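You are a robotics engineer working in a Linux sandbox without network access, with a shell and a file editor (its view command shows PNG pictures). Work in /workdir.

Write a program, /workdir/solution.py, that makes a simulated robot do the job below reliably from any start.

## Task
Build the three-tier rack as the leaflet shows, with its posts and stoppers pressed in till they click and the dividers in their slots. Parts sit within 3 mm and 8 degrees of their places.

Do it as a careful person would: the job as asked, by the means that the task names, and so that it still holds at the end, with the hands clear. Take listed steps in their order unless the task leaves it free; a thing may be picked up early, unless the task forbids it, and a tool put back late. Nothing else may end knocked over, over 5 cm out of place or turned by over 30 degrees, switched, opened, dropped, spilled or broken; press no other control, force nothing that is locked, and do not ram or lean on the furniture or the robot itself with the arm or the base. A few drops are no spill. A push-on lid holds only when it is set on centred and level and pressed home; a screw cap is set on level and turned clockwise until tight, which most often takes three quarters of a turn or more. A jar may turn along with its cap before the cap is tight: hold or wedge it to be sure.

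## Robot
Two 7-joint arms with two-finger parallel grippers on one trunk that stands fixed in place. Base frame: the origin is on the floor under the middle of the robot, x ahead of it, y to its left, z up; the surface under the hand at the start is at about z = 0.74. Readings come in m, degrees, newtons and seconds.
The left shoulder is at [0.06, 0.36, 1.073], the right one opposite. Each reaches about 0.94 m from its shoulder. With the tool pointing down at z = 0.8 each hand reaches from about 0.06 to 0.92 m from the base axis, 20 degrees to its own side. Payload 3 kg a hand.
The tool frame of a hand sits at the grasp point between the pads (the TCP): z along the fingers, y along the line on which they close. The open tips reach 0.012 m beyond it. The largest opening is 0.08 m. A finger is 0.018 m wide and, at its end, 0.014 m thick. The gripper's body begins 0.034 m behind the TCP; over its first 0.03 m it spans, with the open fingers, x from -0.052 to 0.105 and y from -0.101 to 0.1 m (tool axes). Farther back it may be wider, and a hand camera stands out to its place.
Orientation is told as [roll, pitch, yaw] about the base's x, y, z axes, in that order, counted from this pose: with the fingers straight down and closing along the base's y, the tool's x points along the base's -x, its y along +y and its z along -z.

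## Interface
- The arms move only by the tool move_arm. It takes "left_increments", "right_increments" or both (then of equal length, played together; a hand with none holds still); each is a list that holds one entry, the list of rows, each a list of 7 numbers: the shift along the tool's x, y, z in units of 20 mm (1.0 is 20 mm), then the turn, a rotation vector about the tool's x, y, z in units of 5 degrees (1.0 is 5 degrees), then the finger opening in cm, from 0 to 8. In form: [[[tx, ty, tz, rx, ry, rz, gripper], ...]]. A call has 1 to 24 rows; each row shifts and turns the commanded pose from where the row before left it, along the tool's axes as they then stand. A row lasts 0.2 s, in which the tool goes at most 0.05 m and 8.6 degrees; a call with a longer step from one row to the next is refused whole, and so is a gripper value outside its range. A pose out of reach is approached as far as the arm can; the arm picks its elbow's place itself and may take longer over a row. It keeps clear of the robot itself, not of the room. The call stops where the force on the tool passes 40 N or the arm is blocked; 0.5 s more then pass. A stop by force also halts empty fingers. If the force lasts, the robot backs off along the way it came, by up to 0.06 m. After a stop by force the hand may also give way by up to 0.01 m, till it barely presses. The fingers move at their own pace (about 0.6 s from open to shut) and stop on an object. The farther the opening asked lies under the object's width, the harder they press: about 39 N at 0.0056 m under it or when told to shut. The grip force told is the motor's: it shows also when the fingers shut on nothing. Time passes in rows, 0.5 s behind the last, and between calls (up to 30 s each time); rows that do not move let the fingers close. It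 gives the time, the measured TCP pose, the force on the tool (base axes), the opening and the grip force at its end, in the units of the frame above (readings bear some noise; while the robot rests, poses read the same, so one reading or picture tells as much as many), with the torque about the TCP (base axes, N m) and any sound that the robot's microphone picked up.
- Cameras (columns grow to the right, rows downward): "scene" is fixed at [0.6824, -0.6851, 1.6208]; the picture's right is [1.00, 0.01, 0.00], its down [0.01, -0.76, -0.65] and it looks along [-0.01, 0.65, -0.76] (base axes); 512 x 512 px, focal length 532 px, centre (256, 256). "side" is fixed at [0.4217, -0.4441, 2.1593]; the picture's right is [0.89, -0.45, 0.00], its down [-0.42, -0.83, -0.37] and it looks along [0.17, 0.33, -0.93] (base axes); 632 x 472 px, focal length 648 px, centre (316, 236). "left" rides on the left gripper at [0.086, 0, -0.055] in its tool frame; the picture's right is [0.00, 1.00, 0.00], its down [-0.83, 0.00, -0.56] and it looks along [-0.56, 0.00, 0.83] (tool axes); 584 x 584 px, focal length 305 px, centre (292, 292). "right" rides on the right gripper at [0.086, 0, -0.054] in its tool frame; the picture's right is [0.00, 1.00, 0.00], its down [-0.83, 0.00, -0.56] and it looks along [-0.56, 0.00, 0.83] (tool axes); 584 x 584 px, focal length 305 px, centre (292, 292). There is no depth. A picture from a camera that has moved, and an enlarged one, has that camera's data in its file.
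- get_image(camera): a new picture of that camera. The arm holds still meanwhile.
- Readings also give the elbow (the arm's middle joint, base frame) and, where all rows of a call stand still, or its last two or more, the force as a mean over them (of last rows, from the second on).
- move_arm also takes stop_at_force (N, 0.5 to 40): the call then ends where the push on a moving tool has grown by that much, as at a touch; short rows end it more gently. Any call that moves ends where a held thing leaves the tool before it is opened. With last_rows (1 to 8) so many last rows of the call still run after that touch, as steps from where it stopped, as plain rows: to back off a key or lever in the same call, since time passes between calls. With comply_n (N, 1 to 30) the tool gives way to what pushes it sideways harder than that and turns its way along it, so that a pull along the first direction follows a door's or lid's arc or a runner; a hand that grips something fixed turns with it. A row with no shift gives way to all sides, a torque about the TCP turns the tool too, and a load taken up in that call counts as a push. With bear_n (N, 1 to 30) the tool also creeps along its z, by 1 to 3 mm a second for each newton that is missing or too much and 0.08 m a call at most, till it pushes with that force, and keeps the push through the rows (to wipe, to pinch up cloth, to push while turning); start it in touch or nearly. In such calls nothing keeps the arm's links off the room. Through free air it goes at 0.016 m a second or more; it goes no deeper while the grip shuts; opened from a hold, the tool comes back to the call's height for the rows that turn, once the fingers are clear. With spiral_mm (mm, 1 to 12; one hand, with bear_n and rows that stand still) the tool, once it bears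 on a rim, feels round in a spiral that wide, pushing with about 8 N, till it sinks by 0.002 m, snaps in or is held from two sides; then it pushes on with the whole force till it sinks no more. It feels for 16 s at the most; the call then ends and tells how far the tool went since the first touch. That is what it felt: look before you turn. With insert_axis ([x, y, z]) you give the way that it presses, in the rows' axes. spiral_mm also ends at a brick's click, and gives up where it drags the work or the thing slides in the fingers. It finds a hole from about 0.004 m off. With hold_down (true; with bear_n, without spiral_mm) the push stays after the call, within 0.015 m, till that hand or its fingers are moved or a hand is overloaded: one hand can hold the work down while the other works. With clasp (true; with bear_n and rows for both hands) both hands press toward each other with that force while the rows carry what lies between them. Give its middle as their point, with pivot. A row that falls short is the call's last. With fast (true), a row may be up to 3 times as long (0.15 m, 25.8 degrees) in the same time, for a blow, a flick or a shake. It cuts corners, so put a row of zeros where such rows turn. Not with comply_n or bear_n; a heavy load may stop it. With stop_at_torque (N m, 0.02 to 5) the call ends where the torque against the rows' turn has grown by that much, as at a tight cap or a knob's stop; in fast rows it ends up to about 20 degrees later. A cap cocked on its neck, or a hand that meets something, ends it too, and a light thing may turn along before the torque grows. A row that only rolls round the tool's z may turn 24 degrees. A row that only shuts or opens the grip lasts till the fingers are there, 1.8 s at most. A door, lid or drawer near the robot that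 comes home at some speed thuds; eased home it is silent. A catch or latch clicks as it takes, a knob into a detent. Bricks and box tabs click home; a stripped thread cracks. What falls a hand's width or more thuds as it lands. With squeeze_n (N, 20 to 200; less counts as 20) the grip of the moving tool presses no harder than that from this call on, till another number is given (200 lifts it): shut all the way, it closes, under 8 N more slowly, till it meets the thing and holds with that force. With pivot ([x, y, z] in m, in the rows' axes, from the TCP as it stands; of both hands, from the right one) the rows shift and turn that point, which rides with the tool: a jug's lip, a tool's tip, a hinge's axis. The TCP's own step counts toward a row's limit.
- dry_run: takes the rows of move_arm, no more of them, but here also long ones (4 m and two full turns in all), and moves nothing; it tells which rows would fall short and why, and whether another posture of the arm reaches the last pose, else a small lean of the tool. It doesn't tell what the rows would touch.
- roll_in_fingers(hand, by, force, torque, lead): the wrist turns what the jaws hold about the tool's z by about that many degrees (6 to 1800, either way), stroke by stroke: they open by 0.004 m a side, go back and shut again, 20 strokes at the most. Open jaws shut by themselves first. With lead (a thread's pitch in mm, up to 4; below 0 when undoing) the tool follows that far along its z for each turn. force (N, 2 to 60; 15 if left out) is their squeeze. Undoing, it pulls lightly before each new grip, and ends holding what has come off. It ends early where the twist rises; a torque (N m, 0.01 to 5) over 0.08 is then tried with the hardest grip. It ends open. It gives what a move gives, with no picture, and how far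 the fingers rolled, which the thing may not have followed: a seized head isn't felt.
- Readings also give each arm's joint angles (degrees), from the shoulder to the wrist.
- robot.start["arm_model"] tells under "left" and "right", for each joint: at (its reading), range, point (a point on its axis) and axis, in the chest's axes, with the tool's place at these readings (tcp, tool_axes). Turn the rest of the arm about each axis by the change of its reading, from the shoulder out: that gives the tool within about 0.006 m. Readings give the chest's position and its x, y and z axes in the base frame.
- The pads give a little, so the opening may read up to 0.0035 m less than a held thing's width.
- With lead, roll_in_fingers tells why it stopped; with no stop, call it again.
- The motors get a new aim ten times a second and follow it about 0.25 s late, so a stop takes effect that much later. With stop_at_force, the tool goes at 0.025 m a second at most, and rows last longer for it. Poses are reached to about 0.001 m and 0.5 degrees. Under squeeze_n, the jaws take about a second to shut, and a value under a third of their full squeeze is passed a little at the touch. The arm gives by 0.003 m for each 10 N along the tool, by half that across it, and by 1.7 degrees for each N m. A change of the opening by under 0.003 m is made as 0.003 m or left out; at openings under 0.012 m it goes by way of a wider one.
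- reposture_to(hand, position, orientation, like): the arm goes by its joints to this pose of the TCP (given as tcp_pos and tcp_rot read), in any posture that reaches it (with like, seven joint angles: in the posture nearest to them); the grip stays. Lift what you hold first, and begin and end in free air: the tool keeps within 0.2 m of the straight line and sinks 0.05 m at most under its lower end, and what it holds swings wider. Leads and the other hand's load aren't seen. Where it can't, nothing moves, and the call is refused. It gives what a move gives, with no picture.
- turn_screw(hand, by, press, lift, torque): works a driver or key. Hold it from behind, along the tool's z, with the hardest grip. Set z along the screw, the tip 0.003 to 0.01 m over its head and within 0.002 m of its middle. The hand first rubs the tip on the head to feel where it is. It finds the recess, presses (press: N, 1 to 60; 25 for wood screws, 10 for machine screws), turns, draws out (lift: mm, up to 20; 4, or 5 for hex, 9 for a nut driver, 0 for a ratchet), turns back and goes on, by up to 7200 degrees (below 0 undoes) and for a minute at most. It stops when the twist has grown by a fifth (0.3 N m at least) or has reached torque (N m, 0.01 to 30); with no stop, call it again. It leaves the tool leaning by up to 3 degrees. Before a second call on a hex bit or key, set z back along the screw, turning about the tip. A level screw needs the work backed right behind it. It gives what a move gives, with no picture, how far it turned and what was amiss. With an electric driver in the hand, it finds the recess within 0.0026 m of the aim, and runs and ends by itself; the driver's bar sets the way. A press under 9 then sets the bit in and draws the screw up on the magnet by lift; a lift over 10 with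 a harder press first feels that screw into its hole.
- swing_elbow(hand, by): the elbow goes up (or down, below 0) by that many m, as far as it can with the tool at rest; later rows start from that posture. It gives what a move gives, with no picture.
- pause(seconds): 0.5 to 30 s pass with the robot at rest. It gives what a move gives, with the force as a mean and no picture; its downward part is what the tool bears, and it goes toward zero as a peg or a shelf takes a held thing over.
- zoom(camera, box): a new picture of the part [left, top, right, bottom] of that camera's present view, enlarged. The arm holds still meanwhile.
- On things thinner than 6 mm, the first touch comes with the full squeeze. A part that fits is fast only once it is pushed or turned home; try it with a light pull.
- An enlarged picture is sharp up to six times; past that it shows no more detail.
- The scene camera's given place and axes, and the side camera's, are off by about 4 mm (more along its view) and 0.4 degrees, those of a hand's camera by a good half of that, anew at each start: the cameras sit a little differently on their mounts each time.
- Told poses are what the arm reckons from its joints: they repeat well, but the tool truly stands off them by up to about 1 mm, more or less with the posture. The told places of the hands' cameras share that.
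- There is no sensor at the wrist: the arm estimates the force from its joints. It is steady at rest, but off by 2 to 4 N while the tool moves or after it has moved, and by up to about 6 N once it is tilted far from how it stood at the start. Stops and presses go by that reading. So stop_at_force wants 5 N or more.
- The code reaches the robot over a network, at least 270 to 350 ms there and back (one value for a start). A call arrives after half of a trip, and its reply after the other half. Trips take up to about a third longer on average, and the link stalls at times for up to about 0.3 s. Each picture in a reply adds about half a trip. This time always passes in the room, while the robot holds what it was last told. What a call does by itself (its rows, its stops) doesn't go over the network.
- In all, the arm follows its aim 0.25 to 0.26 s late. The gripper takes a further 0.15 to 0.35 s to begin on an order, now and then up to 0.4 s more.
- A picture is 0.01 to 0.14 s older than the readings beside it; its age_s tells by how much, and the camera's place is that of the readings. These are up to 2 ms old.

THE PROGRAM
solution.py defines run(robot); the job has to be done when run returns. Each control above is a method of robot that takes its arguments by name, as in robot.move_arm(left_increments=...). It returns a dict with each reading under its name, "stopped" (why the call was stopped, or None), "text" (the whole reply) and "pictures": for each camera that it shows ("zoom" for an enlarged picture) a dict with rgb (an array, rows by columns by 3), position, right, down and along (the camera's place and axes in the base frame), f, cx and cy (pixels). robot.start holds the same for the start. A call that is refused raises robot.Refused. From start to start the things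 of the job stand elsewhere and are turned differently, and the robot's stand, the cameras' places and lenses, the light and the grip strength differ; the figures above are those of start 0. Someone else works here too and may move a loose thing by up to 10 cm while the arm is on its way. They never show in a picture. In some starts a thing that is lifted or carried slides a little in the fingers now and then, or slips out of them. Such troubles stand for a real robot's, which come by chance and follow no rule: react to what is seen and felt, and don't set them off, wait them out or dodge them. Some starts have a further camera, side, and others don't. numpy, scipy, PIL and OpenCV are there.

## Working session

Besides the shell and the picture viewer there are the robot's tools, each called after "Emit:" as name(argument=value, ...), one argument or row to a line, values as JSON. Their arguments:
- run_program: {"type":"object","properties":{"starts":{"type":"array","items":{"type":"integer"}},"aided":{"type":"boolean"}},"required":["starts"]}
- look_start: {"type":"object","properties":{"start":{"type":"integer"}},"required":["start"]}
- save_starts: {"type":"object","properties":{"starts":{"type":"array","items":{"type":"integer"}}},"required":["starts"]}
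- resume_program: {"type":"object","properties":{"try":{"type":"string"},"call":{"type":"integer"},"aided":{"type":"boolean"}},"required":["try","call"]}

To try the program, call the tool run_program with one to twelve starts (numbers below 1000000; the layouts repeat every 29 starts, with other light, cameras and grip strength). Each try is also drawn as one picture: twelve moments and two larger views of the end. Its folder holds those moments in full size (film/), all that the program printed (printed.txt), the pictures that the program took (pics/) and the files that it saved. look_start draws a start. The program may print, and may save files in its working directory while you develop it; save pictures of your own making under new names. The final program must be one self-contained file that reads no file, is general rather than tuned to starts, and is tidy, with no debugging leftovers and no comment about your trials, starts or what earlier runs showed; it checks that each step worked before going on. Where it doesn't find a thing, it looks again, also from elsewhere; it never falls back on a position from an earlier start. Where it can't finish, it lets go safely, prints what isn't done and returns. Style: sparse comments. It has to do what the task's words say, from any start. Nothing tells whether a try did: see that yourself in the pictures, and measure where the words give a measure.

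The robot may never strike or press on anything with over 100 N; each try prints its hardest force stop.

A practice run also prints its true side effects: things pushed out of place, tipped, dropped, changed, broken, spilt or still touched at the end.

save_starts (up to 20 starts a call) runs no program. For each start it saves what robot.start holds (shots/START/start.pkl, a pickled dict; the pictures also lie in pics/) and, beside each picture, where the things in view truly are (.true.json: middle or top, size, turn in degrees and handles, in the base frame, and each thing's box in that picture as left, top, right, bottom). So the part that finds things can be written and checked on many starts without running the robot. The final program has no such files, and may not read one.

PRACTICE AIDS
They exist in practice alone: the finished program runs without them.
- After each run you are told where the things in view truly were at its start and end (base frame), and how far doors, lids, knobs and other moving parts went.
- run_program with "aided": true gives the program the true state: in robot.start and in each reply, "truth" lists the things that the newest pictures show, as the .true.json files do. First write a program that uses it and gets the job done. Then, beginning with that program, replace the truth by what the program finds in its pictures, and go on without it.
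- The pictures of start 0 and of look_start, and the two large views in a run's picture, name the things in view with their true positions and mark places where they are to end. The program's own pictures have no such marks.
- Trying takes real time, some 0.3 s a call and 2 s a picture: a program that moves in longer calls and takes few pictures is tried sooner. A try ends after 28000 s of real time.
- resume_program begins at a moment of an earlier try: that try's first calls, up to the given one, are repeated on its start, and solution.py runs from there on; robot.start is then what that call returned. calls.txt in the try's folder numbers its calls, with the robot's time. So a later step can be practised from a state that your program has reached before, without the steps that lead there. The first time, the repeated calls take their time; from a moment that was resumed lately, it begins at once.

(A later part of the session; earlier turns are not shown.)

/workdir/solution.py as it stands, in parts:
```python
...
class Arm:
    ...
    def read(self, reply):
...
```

Emit:
run_program(
  starts=[284,289,199,294,295,296,297,298,299,300,301,302],
)

```text
start 284: the program ran to its end; ended at 1030 s after 499 calls; force stops 0; side effects: none; picture: runs/056_start284/film.png
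truly, at the start (base frame, m): lavender rack tray middle [0.745, -0.05, 0.769], turned -90.0 degrees; pink rack tray middle [0.783, 0.215, 0.769], turned -90.0 degrees; teal rack tray middle [0.79, -0.315, 0.769], turned -90.0 degrees; yellow divider middle [0.627, -0.24, 0.769], turned -90.0 degrees; yellow divider middle [0.627, -0.292, 0.769], turned -90.0 degrees; yellow divider middle [0.627, -0.344, 0.769], turned -90.0 degrees; yellow divider middle [0.627, -0.396, 0.769], turned -90.0 degrees; white rack post middle [0.59, 0.305, 0.796], turned 180.0 degrees; white rack post middle [0.59, 0.253, 0.796], turned 180.0 degrees; white rack post middle [0.59, 0.201, 0.796], turned 180.0 degrees; white rack post middle [0.59, 0.149, 0.796], turned 180.0 degrees; white rack post middle [0.645, 0.305, 0.796], turned 180.0 degrees; white rack post middle [0.645, 0.253, 0.796], turned 180.0 degrees; white rack post middle [0.645, 0.201, 0.796], turned 180.0 degrees; white rack post middle [0.645, 0.149, 0.796], turned 180.0 degrees; white corner stopper middle [0.562, 0.103, 0.76], turned 8.0 degrees
truly, at the end (base frame, m): lavender rack tray middle [0.744, -0.051, 0.769], turned -89.0 degrees; pink rack tray middle [0.744, -0.051, 0.874], turned -89.0 degrees; teal rack tray middle [0.744, -0.051, 0.979], turned -89.0 degrees; yellow divider middle [0.745, -0.082, 0.773], turned -89.0 degrees; yellow divider middle [0.743, -0.02, 0.773], turned -89.0 degrees; yellow divider middle [0.744, -0.082, 0.983], turned -89.0 degrees; yellow divider middle [0.743, -0.02, 0.983], turned -89.0 degrees; white rack post middle [0.677, -0.151, 0.821], turned -162.0 degrees; white rack post middle [0.674, 0.047, 0.821], turned -179.0 degrees; white rack post middle [0.676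, -0.151, 0.926], turned -161.0 degrees; white rack post middle [0.815, -0.149, 0.821], turned 103.0 degrees; white rack post middle [0.812, 0.049, 0.821], turned -152.0 degrees; white rack post middle [0.811, 0.049, 0.926], turned -150.0 degrees; white rack post middle [0.673, 0.047, 0.926], turned -179.0 degrees; white rack post middle [0.814, -0.149, 0.926], turned 152.0 degrees; white corner stopper middle [0.677, -0.151, 1.002], turned -101.0 degrees
The rack is built.

start 289: the program ran to its end; ended at 1265 s after 593 calls; force stops 0; side effects: none; picture: runs/056_start289/film.png
truly, at the start (base frame, m): lavender rack tray middle [0.862, 0.063, 0.769], turned -39.0 degrees; pink rack tray middle [0.883, 0.333, 0.769], turned -92.0 degrees; teal rack tray middle [0.875, -0.197, 0.769], turned -92.0 degrees; yellow divider middle [0.714, -0.118, 0.769], turned -92.0 degrees; yellow divider middle [0.713, -0.17, 0.769], turned -92.0 degrees; yellow divider middle [0.711, -0.222, 0.769], turned -92.0 degrees; yellow divider middle [0.71, -0.274, 0.769], turned -92.0 degrees; white rack post middle [0.692, 0.428, 0.796], turned 178.0 degrees; white rack post middle [0.691, 0.376, 0.796], turned 178.0 degrees; white rack post middle [0.689, 0.324, 0.796], turned 178.0 degrees; white rack post middle [0.688, 0.272, 0.796], turned 178.0 degrees; white rack post middle [0.747, 0.426, 0.796], turned 178.0 degrees; white rack post middle [0.746, 0.374, 0.796], turned 178.0 degrees; white rack post middle [0.744, 0.322, 0.796], turned 178.0 degrees; white rack post middle [0.743, 0.27, 0.796], turned 178.0 degrees; white corner stopper middle [0.683, 0.202, 0.76], turned -19.0 degrees
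truly, at the end (base frame, m): lavender rack tray middle [0.796, 0.069, 0.769], turned -91.0 degrees; pink rack tray middle [0.796, 0.07, 0.874], turned -91.0 degrees; teal rack tray middle [0.797, 0.07, 0.979], turned -91.0 degrees; yellow divider middle [0.795, 0.038, 0.773], turned -91.0 degrees; yellow divider middle [0.796, 0.1, 0.773], turned -91.0 degrees; yellow divider middle [0.797, 0.039, 0.983], turned 89.0 degrees; yellow divider middle [0.797, 0.101, 0.983], turned 89.0 degrees; white rack post middle [0.863, -0.031, 0.821], turned -167.0 degrees; white rack post middle [0.725, -0.028, 0.821], turned 178.0 degrees; white rack post middle [0.863, -0.031, 0.926], turned -153.0 degrees; white rack post middle [0.726, -0.028, 0.926], turned 178.0 degrees; white rack post middle [0.867, 0.167, 0.821], turned -154.0 degrees; white rack post middle [0.729, 0.169, 0.821], turned 179.0 degrees; white rack post middle [0.867, 0.167, 0.926], turned -153.0 degrees; white rack post middle [0.729, 0.17, 0.926], turned 178.0 degrees; white corner stopper middle [0.726, -0.028, 1.002], turned -70.0 degrees
Trying again, as the yellow divider slipped out.
The rack is built.

start 199: the program ran to its end; ended at 1127 s after 531 calls; force stops 0; side effects: none; picture: runs/056_start199/film.png
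truly, at the start (base frame, m): lavender rack tray middle [0.734, -0.043, 0.769], turned -91.0 degrees; pink rack tray middle [0.793, 0.291, 0.769], turned 1.0 degrees; teal rack tray middle [0.774, -0.309, 0.769], turned -91.0 degrees; yellow divider middle [0.613, -0.231, 0.769], turned -91.0 degrees; yellow divider middle [0.612, -0.283, 0.769], turned -91.0 degrees; yellow divider middle [0.611, -0.335, 0.769], turned -91.0 degrees; yellow divider middle [0.61, -0.387, 0.769], turned -91.0 degrees; white rack post middle [0.585, 0.314, 0.796], turned 179.0 degrees; white rack post middle [0.584, 0.262, 0.796], turned 179.0 degrees; white rack post middle [0.583, 0.21, 0.796], turned 179.0 degrees; white rack post middle [0.582, 0.158, 0.796], turned 179.0 degrees; white rack post middle [0.64, 0.313, 0.796], turned 179.0 degrees; white rack post middle [0.639, 0.261, 0.796], turned 179.0 degrees; white rack post middle [0.638, 0.209, 0.796], turned 179.0 degrees; white rack post middle [0.637, 0.157, 0.796], turned 179.0 degrees; white corner stopper middle [0.543, -0.189, 0.76], turned 75.0 degrees
truly, at the end (base frame, m): lavender rack tray middle [0.736, -0.036, 0.769], turned -93.0 degrees; pink rack tray middle [0.736, -0.036, 0.874], turned -92.0 degrees; teal rack tray middle [0.737, -0.037, 0.979], turned -92.0 degrees; yellow divider middle [0.734, -0.067, 0.773], turned -92.0 degrees; yellow divider middle [0.737, -0.006, 0.773], turned -92.0 degrees; yellow divider middle [0.735, -0.067, 0.983], turned -92.0 degrees; yellow divider middle [0.737, -0.006, 0.983], turned -92.0 degrees; white rack post middle [0.662, -0.132, 0.821], turned -169.0 degrees; white rack post middle [0.671, 0.066, 0.821], turned 178.0 degrees; white rack post middle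 [0.671, 0.066, 0.926], turned 176.0 degrees; white rack post middle [0.8, -0.138, 0.821], turned 177.0 degrees; white rack post middle [0.809, 0.059, 0.821], turned -156.0 degrees; white rack post middle [0.809, 0.06, 0.926], turned -154.0 degrees; white rack post middle [0.663, -0.132, 0.926], turned 176.0 degrees; white rack post middle [0.801, -0.138, 0.926], turned 163.0 degrees; white corner stopper middle [0.663, -0.133, 1.002], turned -125.0 degrees
Trying again, as the white stopper is not where it was.
The rack is built.

start 294: the program ran to its end; ended at 1190 s after 541 calls; force stops 0; side effects: none; picture: runs/056_start294/film.png
truly, at the start (base frame, m): lavender rack tray middle [0.734, -0.05, 0.769], turned -89.0 degrees; pink rack tray middle [0.77, 0.215, 0.769], turned -89.0 degrees; teal rack tray middle [0.853, -0.37, 0.769], turned -5.0 degrees; yellow divider middle [0.618, -0.241, 0.769], turned -89.0 degrees; yellow divider middle [0.619, -0.293, 0.769], turned -89.0 degrees; yellow divider middle [0.619, -0.345, 0.769], turned -89.0 degrees; yellow divider middle [0.62, -0.397, 0.769], turned -89.0 degrees; white rack post middle [0.576, 0.303, 0.796], turned -179.0 degrees; white rack post middle [0.577, 0.251, 0.796], turned -179.0 degrees; white rack post middle [0.577, 0.199, 0.796], turned -179.0 degrees; white rack post middle [0.578, 0.147, 0.796], turned -179.0 degrees; white rack post middle [0.631, 0.304, 0.796], turned -179.0 degrees; white rack post middle [0.632, 0.252, 0.796], turned -179.0 degrees; white rack post middle [0.632, 0.2, 0.796], turned -179.0 degrees; white rack post middle [0.633, 0.148, 0.796], turned -179.0 degrees; white corner stopper middle [0.63, -0.196, 0.76], turned -64.0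 degrees
truly, at the end (base frame, m): lavender rack tray middle [0.734, -0.048, 0.769], turned -90.0 degrees; pink rack tray middle [0.734, -0.048, 0.874], turned -90.0 degrees; teal rack tray middle [0.735, -0.048, 0.979], turned 90.0 degrees; yellow divider middle [0.733, -0.079, 0.773], turned -90.0 degrees; yellow divider middle [0.733, -0.017, 0.773], turned -90.0 degrees; yellow divider middle [0.734, -0.08, 0.983], turned -90.0 degrees; yellow divider middle [0.735, -0.018, 0.983], turned -90.0 degrees; white rack post middle [0.665, -0.147, 0.821], turned -150.0 degrees; white rack post middle [0.665, 0.051, 0.821], turned 177.0 degrees; white rack post middle [0.665, 0.051, 0.926], turned -179.0 degrees; white rack post middle [0.803, -0.147, 0.821], turned -180.0 degrees; white rack post middle [0.803, 0.051, 0.821], turned -166.0 degrees; white rack post middle [0.803, 0.051, 0.926], turned -151.0 degrees; white rack post middle [0.665, -0.147, 0.926], turned 179.0 degrees; white rack post middle [0.803, -0.147, 0.926], turned 166.0 degrees; white corner stopper middle [0.803, -0.148, 1.002], turned -101.0 degrees
The rack is built.

start 295: the program ran to its end; ended at 1128 s after 551 calls; force stops 0; side effects: none; picture: runs/056_start295/film.png
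truly, at the start (base frame, m): lavender rack tray middle [0.735, -0.071, 0.769], turned -90.0 degrees; pink rack tray middle [0.775, 0.193, 0.769], turned -90.0 degrees; teal rack tray middle [0.779, -0.337, 0.769], turned -90.0 degrees; yellow divider middle [0.616, -0.261, 0.769], turned -90.0 degrees; yellow divider middle [0.616, -0.313, 0.769], turned -90.0 degrees; yellow divider middle [0.616, -0.365, 0.769], turned -90.0 degrees; yellow divider middle [0.615, -0.417, 0.769], turned -90.0 degrees; white rack post middle [0.582, 0.284, 0.796], turned 180.0 degrees; white rack post middle [0.582, 0.232, 0.796], turned 180.0 degrees; white rack post middle [0.582, 0.18, 0.796], turned 180.0 degrees; white rack post middle [0.582, 0.128, 0.796], turned 180.0 degrees; white rack post middle [0.637, 0.284, 0.796], turned 180.0 degrees; white rack post middle [0.637, 0.232, 0.796], turned 180.0 degrees; white rack post middle [0.637, 0.18, 0.796], turned 180.0 degrees; white rack post middle [0.637, 0.128, 0.796], turned 180.0 degrees; white corner stopper middle [0.618, -0.026, 0.76], turned 73.0 degrees
truly, at the end (base frame, m): lavender rack tray middle [0.737, -0.072, 0.769], turned -91.0 degrees; pink rack tray middle [0.737, -0.071, 0.874], turned -91.0 degrees; teal rack tray middle [0.737, -0.071, 0.979], turned -91.0 degrees; yellow divider middle [0.737, -0.103, 0.773], turned -91.0 degrees; yellow divider middle [0.738, -0.041, 0.773], turned -91.0 degrees; yellow divider middle [0.737, -0.102, 0.983], turned -90.0 degrees; yellow divider middle [0.737, -0.04, 0.983], turned -91.0 degrees; white rack post middle [0.667, -0.17, 0.821], turned -165.0 degrees; white rack post middle [0.67, 0.028, 0.821], turned -179.0 degrees; white rack post middle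 [0.667, -0.169, 0.926], turned -165.0 degrees; white rack post middle [0.805, -0.172, 0.821], turned -169.0 degrees; white rack post middle [0.808, 0.026, 0.821], turned -154.0 degrees; white rack post middle [0.808, 0.027, 0.926], turned -91.0 degrees; white rack post middle [0.67, 0.029, 0.926], turned -180.0 degrees; white rack post middle [0.805, -0.171, 0.926], turned 165.0 degrees; white corner stopper middle [0.667, -0.169, 1.002], turned 160.0 degrees
Trying again, as the white stopper is not where it was.
The rack is built.

start 296: the program ran to its end; ended at 1185 s after 564 calls; force stops 0; side effects: none; picture: runs/056_start296/film.png
truly, at the start (base frame, m): lavender rack tray middle [0.813, -0.065, 0.769], turned 89.0 degrees; pink rack tray middle [0.777, 0.226, 0.769], turned -89.0 degrees; teal rack tray middle [0.789, -0.304, 0.769], turned -89.0 degrees; yellow divider middle [0.625, -0.231, 0.769], turned -89.0 degrees; yellow divider middle [0.626, -0.283, 0.769], turned -89.0 degrees; yellow divider middle [0.626, -0.335, 0.769], turned -89.0 degrees; yellow divider middle [0.627, -0.387, 0.769], turned -89.0 degrees; white rack post middle [0.583, 0.314, 0.796], turned -179.0 degrees; white rack post middle [0.583, 0.262, 0.796], turned -179.0 degrees; white rack post middle [0.584, 0.21, 0.796], turned -179.0 degrees; white rack post middle [0.584, 0.158, 0.796], turned -179.0 degrees; white rack post middle [0.638, 0.314, 0.796], turned -179.0 degrees; white rack post middle [0.638, 0.262, 0.796], turned -179.0 degrees; white rack post middle [0.639, 0.21, 0.796], turned -179.0 degrees; white rack post middle [0.639, 0.158, 0.796], turned -179.0 degrees; white corner stopper middle [0.625, 0.041, 0.76], turned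 76.0 degrees
truly, at the end (base frame, m): lavender rack tray middle [0.728, -0.042, 0.769], turned 90.0 degrees; pink rack tray middle [0.728, -0.043, 0.874], turned -89.0 degrees; teal rack tray middle [0.728, -0.043, 0.979], turned -89.0 degrees; yellow divider middle [0.728, -0.074, 0.773], turned -90.0 degrees; yellow divider middle [0.728, -0.011, 0.773], turned -90.0 degrees; yellow divider middle [0.729, -0.074, 0.983], turned -89.0 degrees; yellow divider middle [0.727, -0.012, 0.983], turned -89.0 degrees; white rack post middle [0.659, -0.142, 0.821], turned -180.0 degrees; white rack post middle [0.658, 0.056, 0.821], turned 180.0 degrees; white rack post middle [0.658, 0.055, 0.926], turned -180.0 degrees; white rack post middle [0.797, -0.141, 0.821], turned -179.0 degrees; white rack post middle [0.796, 0.057, 0.821], turned -167.0 degrees; white rack post middle [0.796, 0.057, 0.926], turned -166.0 degrees; white rack post middle [0.66, -0.143, 0.926], turned 178.0 degrees; white rack post middle [0.798, -0.141, 0.926], turned 169.0 degrees; white corner stopper middle [0.658, 0.055, 1.002], turned 86.0 degrees
The rack is built.

start 297: the program ran to its end; ended at 1137 s after 536 calls; force stops 0; side effects: none; picture: runs/056_start297/film.png
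truly, at the start (base frame, m): lavender rack tray middle [0.746, -0.049, 0.769], turned -93.0 degrees; pink rack tray middle [0.797, 0.214, 0.769], turned -93.0 degrees; teal rack tray middle [0.778, -0.316, 0.769], turned -93.0 degrees; yellow divider middle [0.619, -0.233, 0.769], turned -93.0 degrees; yellow divider middle [0.616, -0.285, 0.769], turned -93.0 degrees; yellow divider middle [0.614, -0.336, 0.769], turned -93.0 degrees; yellow divider middle [0.611, -0.388, 0.769], turned -93.0 degrees; white rack post middle [0.609, 0.314, 0.796], turned 177.0 degrees; white rack post middle [0.606, 0.262, 0.796], turned 177.0 degrees; white rack post middle [0.604, 0.21, 0.796], turned 177.0 degrees; white rack post middle [0.601, 0.158, 0.796], turned 177.0 degrees; white rack post middle [0.664, 0.311, 0.796], turned 177.0 degrees; white rack post middle [0.661, 0.259, 0.796], turned 177.0 degrees; white rack post middle [0.659, 0.207, 0.796], turned 177.0 degrees; white rack post middle [0.656, 0.155, 0.796], turned 177.0 degrees; white corner stopper middle [0.606, 0.104, 0.76], turned 27.0 degrees
truly, at the end (base frame, m): lavender rack tray middle [0.748, -0.05, 0.769], turned -93.0 degrees; pink rack tray middle [0.749, -0.049, 0.874], turned -93.0 degrees; teal rack tray middle [0.749, -0.049, 0.979], turned -93.0 degrees; yellow divider middle [0.747, -0.081, 0.773], turned -92.0 degrees; yellow divider middle [0.75, -0.018, 0.773], turned -93.0 degrees; yellow divider middle [0.748, -0.079, 0.983], turned -92.0 degrees; yellow divider middle [0.751, -0.017, 0.983], turned 87.0 degrees; white rack post middle [0.675, -0.146, 0.821], turned -169.0 degrees; white rack post middle [0.822, 0.047, 0.926], turned -95.0 degrees; white rack post middle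 [0.675, -0.145, 0.926], turned -169.0 degrees; white rack post middle [0.813, -0.152, 0.821], turned 175.0 degrees; white rack post middle [0.822, 0.046, 0.821], turned -172.0 degrees; white rack post middle [0.684, 0.052, 0.821], turned 173.0 degrees; white rack post middle [0.684, 0.053, 0.926], turned -170.0 degrees; white rack post middle [0.813, -0.151, 0.926], turned 159.0 degrees; white corner stopper middle [0.822, 0.047, 1.002], turned 115.0 degrees
The rack is built.

start 298: the program ran to its end; ended at 1124 s after 530 calls; force stops 0; side effects: none; picture: runs/056_start298/film.png
truly, at the start (base frame, m): lavender rack tray middle [0.785, -0.053, 0.769], turned -111.0 degrees; pink rack tray middle [0.834, 0.299, 0.769], turned 12.0 degrees; teal rack tray middle [0.79, -0.315, 0.769], turned -90.0 degrees; yellow divider middle [0.627, -0.24, 0.769], turned -90.0 degrees; yellow divider middle [0.627, -0.292, 0.769], turned -90.0 degrees; yellow divider middle [0.627, -0.344, 0.769], turned -90.0 degrees; yellow divider middle [0.627, -0.396, 0.769], turned -90.0 degrees; white rack post middle [0.59, 0.305, 0.796], turned 180.0 degrees; white rack post middle [0.59, 0.253, 0.796], turned 180.0 degrees; white rack post middle [0.59, 0.201, 0.796], turned 180.0 degrees; white rack post middle [0.59, 0.149, 0.796], turned 180.0 degrees; white rack post middle [0.645, 0.305, 0.796], turned 180.0 degrees; white rack post middle [0.645, 0.253, 0.796], turned 180.0 degrees; white rack post middle [0.645, 0.201, 0.796], turned 180.0 degrees; white rack post middle [0.645, 0.149, 0.796], turned 180.0 degrees; white corner stopper middle [0.583, -0.194, 0.76], turned 86.0 degrees
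truly, at the end (base frame, m): lavender rack tray middle [0.704, -0.029, 0.769], turned -90.0 degrees; pink rack tray middle [0.704, -0.029, 0.874], turned -90.0 degrees; teal rack tray middle [0.704, -0.029, 0.979], turned -90.0 degrees; yellow divider middle [0.704, -0.06, 0.773], turned -90.0 degrees; yellow divider middle [0.704, 0.003, 0.773], turned -90.0 degrees; yellow divider middle [0.704, -0.06, 0.983], turned -90.0 degrees; yellow divider middle [0.703, 0.002, 0.983], turned -90.0 degrees; white rack post middle [0.636, -0.128, 0.821], turned 179.0 degrees; white rack post middle [0.635, 0.07, 0.821], turned 180.0 degrees; white rack post middle [0.635, -0.128, 0.926], turned 179.0 degrees; white rack post middle [0.773, -0.128, 0.926], turned 165.0 degrees; white rack post middle [0.773, 0.07, 0.821], turned 179.0 degrees; white rack post middle [0.773, 0.07, 0.926], turned 176.0 degrees; white rack post middle [0.635, 0.07, 0.926], turned 180.0 degrees; white rack post middle [0.774, -0.128, 0.821], turned -179.0 degrees; white corner stopper middle [0.635, 0.07, 1.002], turned 151.0 degrees
The rack is built.

start 299: the program ran to its end; ended at 1210 s after 550 calls; force stops 0; side effects: none; picture: runs/056_start299/film.png
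truly, at the start (base frame, m): lavender rack tray middle [0.745, 0.001, 0.769], turned -176.0 degrees; pink rack tray middle [0.782, 0.277, 0.769], turned -89.0 degrees; teal rack tray middle [0.795, -0.253, 0.769], turned -89.0 degrees; yellow divider middle [0.631, -0.18, 0.769], turned -89.0 degrees; yellow divider middle [0.632, -0.232, 0.769], turned -89.0 degrees; yellow divider middle [0.632, -0.284, 0.769], turned -89.0 degrees; yellow divider middle [0.633, -0.336, 0.769], turned -89.0 degrees; white rack post middle [0.588, 0.365, 0.796], turned -179.0 degrees; white rack post middle [0.589, 0.313, 0.796], turned -179.0 degrees; white rack post middle [0.589, 0.261, 0.796], turned -179.0 degrees; white rack post middle [0.59, 0.209, 0.796], turned -179.0 degrees; white rack post middle [0.643, 0.366, 0.796], turned -179.0 degrees; white rack post middle [0.644, 0.314, 0.796], turned -179.0 degrees; white rack post middle [0.644, 0.262, 0.796], turned -179.0 degrees; white rack post middle [0.645, 0.21, 0.796], turned -179.0 degrees; white corner stopper middle [0.628, 0.147, 0.76], turned -151.0 degrees
truly, at the end (base frame, m): lavender rack tray middle [0.746, -0.002, 0.769], turned -176.0 degrees; pink rack tray middle [0.746, -0.003, 0.874], turned -176.0 degrees; teal rack tray middle [0.746, -0.003, 0.979], turned 4.0 degrees; yellow divider middle [0.777, 0.0, 0.773], turned -176.0 degrees; yellow divider middle [0.715, -0.004, 0.773], turned 4.0 degrees; yellow divider middle [0.778, -0.001, 0.983], turned -176.0 degrees; yellow divider middle [0.716, -0.005, 0.983], turned 4.0 degrees; white rack post middle [0.652, -0.078, 0.821], turned -176.0 degrees; white rack post middle [0.643, 0.06, 0.821], turned -172.0 degrees; white rack post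 middle [0.643, 0.06, 0.926], turned -177.0 degrees; white rack post middle [0.85, -0.064, 0.821], turned 124.0 degrees; white rack post middle [0.84, 0.074, 0.821], turned 109.0 degrees; white rack post middle [0.84, 0.073, 0.926], turned -86.0 degrees; white rack post middle [0.652, -0.078, 0.926], turned -176.0 degrees; white rack post middle [0.85, -0.065, 0.926], turned 155.0 degrees; white corner stopper middle [0.652, -0.079, 1.002], turned -127.0 degrees
Trying again, as the white stopper is not where it was.
Trying again, as the white stopper is not where it was.
The rack is built.

start 300: the program ran to its end; ended at 1100 s after 529 calls; force stops 0; side effects: none; picture: runs/056_start300/film.png
truly, at the start (base frame, m): lavender rack tray middle [0.785, -0.059, 0.769], turned 78.0 degrees; pink rack tray middle [0.8, 0.222, 0.769], turned -91.0 degrees; teal rack tray middle [0.857, -0.375, 0.769], turned 179.0 degrees; yellow divider middle [0.636, -0.231, 0.769], turned -91.0 degrees; yellow divider middle [0.635, -0.283, 0.769], turned -91.0 degrees; yellow divider middle [0.634, -0.335, 0.769], turned -91.0 degrees; yellow divider middle [0.633, -0.387, 0.769], turned -91.0 degrees; white rack post middle [0.608, 0.315, 0.796], turned 179.0 degrees; white rack post middle [0.607, 0.263, 0.796], turned 179.0 degrees; white rack post middle [0.606, 0.211, 0.796], turned 179.0 degrees; white rack post middle [0.606, 0.159, 0.796], turned 179.0 degrees; white rack post middle [0.663, 0.314, 0.796], turned 179.0 degrees; white rack post middle [0.662, 0.262, 0.796], turned 179.0 degrees; white rack post middle [0.661, 0.21, 0.796], turned 179.0 degrees; white rack post middle [0.66, 0.158, 0.796], turned 179.0 degrees; white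 corner stopper middle [0.566, -0.18, 0.76], turned 49.0 degrees
truly, at the end (base frame, m): lavender rack tray middle [0.714, -0.038, 0.769], turned 90.0 degrees; pink rack tray middle [0.715, -0.037, 0.874], turned -90.0 degrees; teal rack tray middle [0.715, -0.037, 0.979], turned -90.0 degrees; yellow divider middle [0.715, -0.069, 0.773], turned -90.0 degrees; yellow divider middle [0.714, -0.007, 0.773], turned -90.0 degrees; yellow divider middle [0.715, -0.068, 0.983], turned -90.0 degrees; yellow divider middle [0.714, -0.006, 0.983], turned -90.0 degrees; white rack post middle [0.646, -0.137, 0.821], turned -179.0 degrees; white rack post middle [0.645, 0.061, 0.821], turned -178.0 degrees; white rack post middle [0.646, -0.137, 0.926], turned 180.0 degrees; white rack post middle [0.784, -0.137, 0.821], turned 179.0 degrees; white rack post middle [0.783, 0.061, 0.821], turned 180.0 degrees; white rack post middle [0.784, -0.136, 0.926], turned -91.0 degrees; white rack post middle [0.784, 0.062, 0.926], turned -168.0 degrees; white rack post middle [0.646, 0.061, 0.926], turned 178.0 degrees; white corner stopper middle [0.646, 0.062, 1.002], turned 78.0 degrees
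Trying again, as the white stopper has turned in the fingers.
The rack is built.

start 301: the program ran to its end; ended at 1194 s after 566 calls; force stops 0; side effects: none; picture: runs/056_start301/film.png
truly, at the start (base frame, m): lavender rack tray middle [0.783, -0.067, 0.769], turned -91.0 degrees; pink rack tray middle [0.813, 0.199, 0.769], turned 90.0 degrees; teal rack tray middle [0.822, -0.333, 0.769], turned -91.0 degrees; yellow divider middle [0.661, -0.254, 0.769], turned -91.0 degrees; yellow divider middle [0.66, -0.306, 0.769], turned -91.0 degrees; yellow divider middle [0.658, -0.358, 0.769], turned -91.0 degrees; yellow divider middle [0.657, -0.41, 0.769], turned -91.0 degrees; white rack post middle [0.636, 0.291, 0.796], turned 179.0 degrees; white rack post middle [0.635, 0.239, 0.796], turned 179.0 degrees; white rack post middle [0.634, 0.187, 0.796], turned 179.0 degrees; white rack post middle [0.633, 0.135, 0.796], turned 179.0 degrees; white rack post middle [0.691, 0.29, 0.796], turned 179.0 degrees; white rack post middle [0.69, 0.238, 0.796], turned 179.0 degrees; white rack post middle [0.689, 0.186, 0.796], turned 179.0 degrees; white rack post middle [0.688, 0.134, 0.796], turned 179.0 degrees; white corner stopper middle [0.675, 0.069, 0.76], turned -178.0 degrees
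truly, at the end (base frame, m): lavender rack tray middle [0.785, -0.067, 0.769], turned -92.0 degrees; pink rack tray middle [0.785, -0.066, 0.874], turned 88.0 degrees; teal rack tray middle [0.785, -0.066, 0.979], turned -92.0 degrees; yellow divider middle [0.784, -0.097, 0.773], turned -92.0 degrees; yellow divider middle [0.785, -0.035, 0.773], turned 88.0 degrees; yellow divider middle [0.784, -0.096, 0.983], turned -92.0 degrees; yellow divider middle [0.786, -0.035, 0.983], turned 88.0 degrees; white rack post middle [0.857, 0.03, 0.821], turned -154.0 degrees; white rack post middle [0.719, 0.035, 0.821], turned 178.0 degrees; white rack post middle [0.713, -0.163, 0.926], turned -152.0 degrees; white rack post middle [0.85, -0.168, 0.821], turned 178.0 degrees; white rack post middle [0.712, -0.163, 0.821], turned -170.0 degrees; white rack post middle [0.857, 0.031, 0.926], turned -79.0 degrees; white rack post middle [0.719, 0.035, 0.926], turned 176.0 degrees; white rack post middle [0.851, -0.167, 0.926], turned 130.0 degrees; white corner stopper middle [0.856, 0.031, 1.002], turned 146.0 degrees
The rack is built.

start 302: the program ran to its end; ended at 1158 s after 535 calls; force stops 0; side effects: none; picture: runs/056_start302/film.png
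truly, at the start (base frame, m): lavender rack tray middle [0.773, -0.015, 0.769], turned -80.0 degrees; pink rack tray middle [0.783, 0.265, 0.769], turned -90.0 degrees; teal rack tray middle [0.814, -0.357, 0.769], turned -177.0 degrees; yellow divider middle [0.627, -0.19, 0.769], turned -90.0 degrees; yellow divider middle [0.627, -0.242, 0.769], turned -90.0 degrees; yellow divider middle [0.627, -0.294, 0.769], turned -90.0 degrees; yellow divider middle [0.627, -0.346, 0.769], turned -90.0 degrees; white rack post middle [0.59, 0.355, 0.796], turned -180.0 degrees; white rack post middle [0.59, 0.303, 0.796], turned 180.0 degrees; white rack post middle [0.59, 0.251, 0.796], turned 180.0 degrees; white rack post middle [0.59, 0.199, 0.796], turned 180.0 degrees; white rack post middle [0.645, 0.355, 0.796], turned -180.0 degrees; white rack post middle [0.645, 0.303, 0.796], turned -180.0 degrees; white rack post middle [0.645, 0.251, 0.796], turned -180.0 degrees; white rack post middle [0.645, 0.199, 0.796], turned -180.0 degrees; white corner stopper middle [0.539, 0.199, 0.751], turned 179.0 degrees
truly, at the end (base frame, m): lavender rack tray middle [0.775, -0.015, 0.769], turned -80.0 degrees; pink rack tray middle [0.775, -0.016, 0.874], turned -80.0 degrees; teal rack tray middle [0.775, -0.016, 0.979], turned -80.0 degrees; yellow divider middle [0.78, -0.046, 0.773], turned -80.0 degrees; yellow divider middle [0.77, 0.016, 0.773], turned 100.0 degrees; yellow divider middle [0.781, -0.047, 0.983], turned 100.0 degrees; yellow divider middle [0.77, 0.013, 0.983], turned 100.0 degrees; white rack post middle [0.826, 0.095, 0.821], turned -138.0 degrees; white rack post middle [0.725, -0.125, 0.926], turned -93.0 degrees; white rack post middle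 [0.825, 0.094, 0.926], turned -137.0 degrees; white rack post middle [0.861, -0.101, 0.926], turned 115.0 degrees; white rack post middle [0.725, -0.125, 0.821], turned -171.0 degrees; white rack post middle [0.69, 0.07, 0.821], turned 172.0 degrees; white rack post middle [0.69, 0.069, 0.926], turned -169.0 degrees; white rack post middle [0.861, -0.1, 0.821], turned 145.0 degrees; white corner stopper middle [0.825, 0.093, 1.002], turned 144.0 degrees
The rack is built.
```

```bash
cd /workdir && cat build.sh mode.sh && ./build.sh final && grep -c '#D' solution.py; awk 'length>120' solution.py | wc -l; wc -l solution.py; python3 -c "import ast;ast.parse(open('solution.py').read())" && cp solution.py bak/final_l.py && rm -rf bak/src_l && cp -r src bak/src_l; diff bak/final_k.py solution.py
```

```text
#!/bin/sh
# build.sh [final]
cd /workdir
if [ "$1" = final ]; then cat src/*.py | grep -v '  #D$' | sed 's/^\( *\)#F /\1/' > solution.py; else cat src/*.py > solution.py; fi
python3 -c "import ast;ast.parse(open('solution.py').read())" && wc -l solution.py
#!/bin/sh
sed -i '$d' /workdir/src/15_dev.py; echo "DROPS, SEED, RESUME = $1  #D" >> /workdir/src/15_dev.py; /workdir/build.sh
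2439 solution.py
0
0
2439 solution.py
816a817,818
>         # Where two colours meet, a thin seam may look white.
>         seam = 5 if colour == 'white' else 1
823c825,826
<             alike = cv2.dilate(shot.likeness(colour), np.ones((3, 3), np.uint8))[row, column] > 0.4
---
>             shown = ndimage.grey_erosion(shot.likeness(colour), seam)
>             alike = ndimage.grey_dilation(shown, seam + 2)[row, column] > 0.4
1991c1994
<     def seated(self, shots, thing):
---
>     def seated(self, shots, thing, tilt=2.7):
1999c2002
<         return seen > 10 and share > 0.4 and shift < 2.6 * MM and turn.magnitude() < 2.7 * DEG
---
>         return seen > 10 and share > 0.4 and shift < 2.6 * MM and turn.magnitude() < tilt * DEG
2082c2085,2088
<         if slant > 140:
---
>         if kind == 'post' and 8 < abs(slant - 90) < 70:
>             # A post that leans may be let go with only one end on the table.
>             manners += [(0.04 * np.sin(tilt * DEG), 90 + tilt * np.sign(slant - 90), tilt / 3) for tilt in (10, 20, 30)]
>         elif slant > 140:
2177a2184
>             self.site = base.pose
2258a2266,2276
>     def bring_back(self):
>         """Slides a base that has been moved away as far back toward its site as the way is free."""
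>         base = self.bench.tray(TRAYS[0])
>         lane, way = self.room(base), (self.site - base.pose)[:3, 3] * (1, 1, 0)
>         shifts = np.linspace(0, 1, 11)[:, None] * way
>         caught = (lane.tight[cell_of(apply(base.pose, CLOUDS['tray']) + shifts[:, None])] > BOARD + MM).sum(1)
>         shift = shifts[np.maximum.accumulate(caught) == caught[0]][-1]
>         plan = np.linalg.norm(shift) > 0.025 and self.choose([base], grips, [(pose(shift) @ base.pose, 0)])
>         if plan:
>             self.slide(plan.arm, plan.pick, plan.opening, shift)
> 
2311,2312d2328
<             if not bench.load(base):
<                 self.set_base()
2315a2332,2335
>             if not bench.load(base):
>                 self.set_base()
>             elif base is bench.top_tier():
>                 self.bring_back()
2374a2395,2404
>     def look_over(self):
>         """Checks from several sides that the parts of the top tier have stayed in their places."""
>         tier = self.bench.top_tier()
>         shots = self.look_round(*tier.middle[:2])
>         self.bench.find_rack(shots)
>         for thing in self.bench.load(tier):
>             if not self.seated(shots, thing, 7) and not self.seated(self.look_round(*thing.middle[:2]), thing, 7):
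>                 print(f'A {thing} is no longer seen in its place.')
>                 self.lose(thing)
> 
2377a2408,2410
>             self.persist(self.fill, *self.unfinished()[0])
>             if not self.unfinished():
>                 self.persist(self.look_over)
2380d2412
<             self.persist(self.fill, *self.unfinished()[0])
2404,2405c2436,2438
<         missing = ', '.join(f'a {kind} on the {colour} tray' for kind, colour in job.unfinished())
<         print(f'The rack is not finished, as {reason}. Still missing: {missing}.')
---
>         steps = ', '.join(f'the {"next tray" if kind == "tray" else kind + "s"} on the {colour} tray'
>                           for kind, colour in job.unfinished())
>         print(f'The rack is not finished, as {reason}. Not complete: {steps or "the last check"}.')
```

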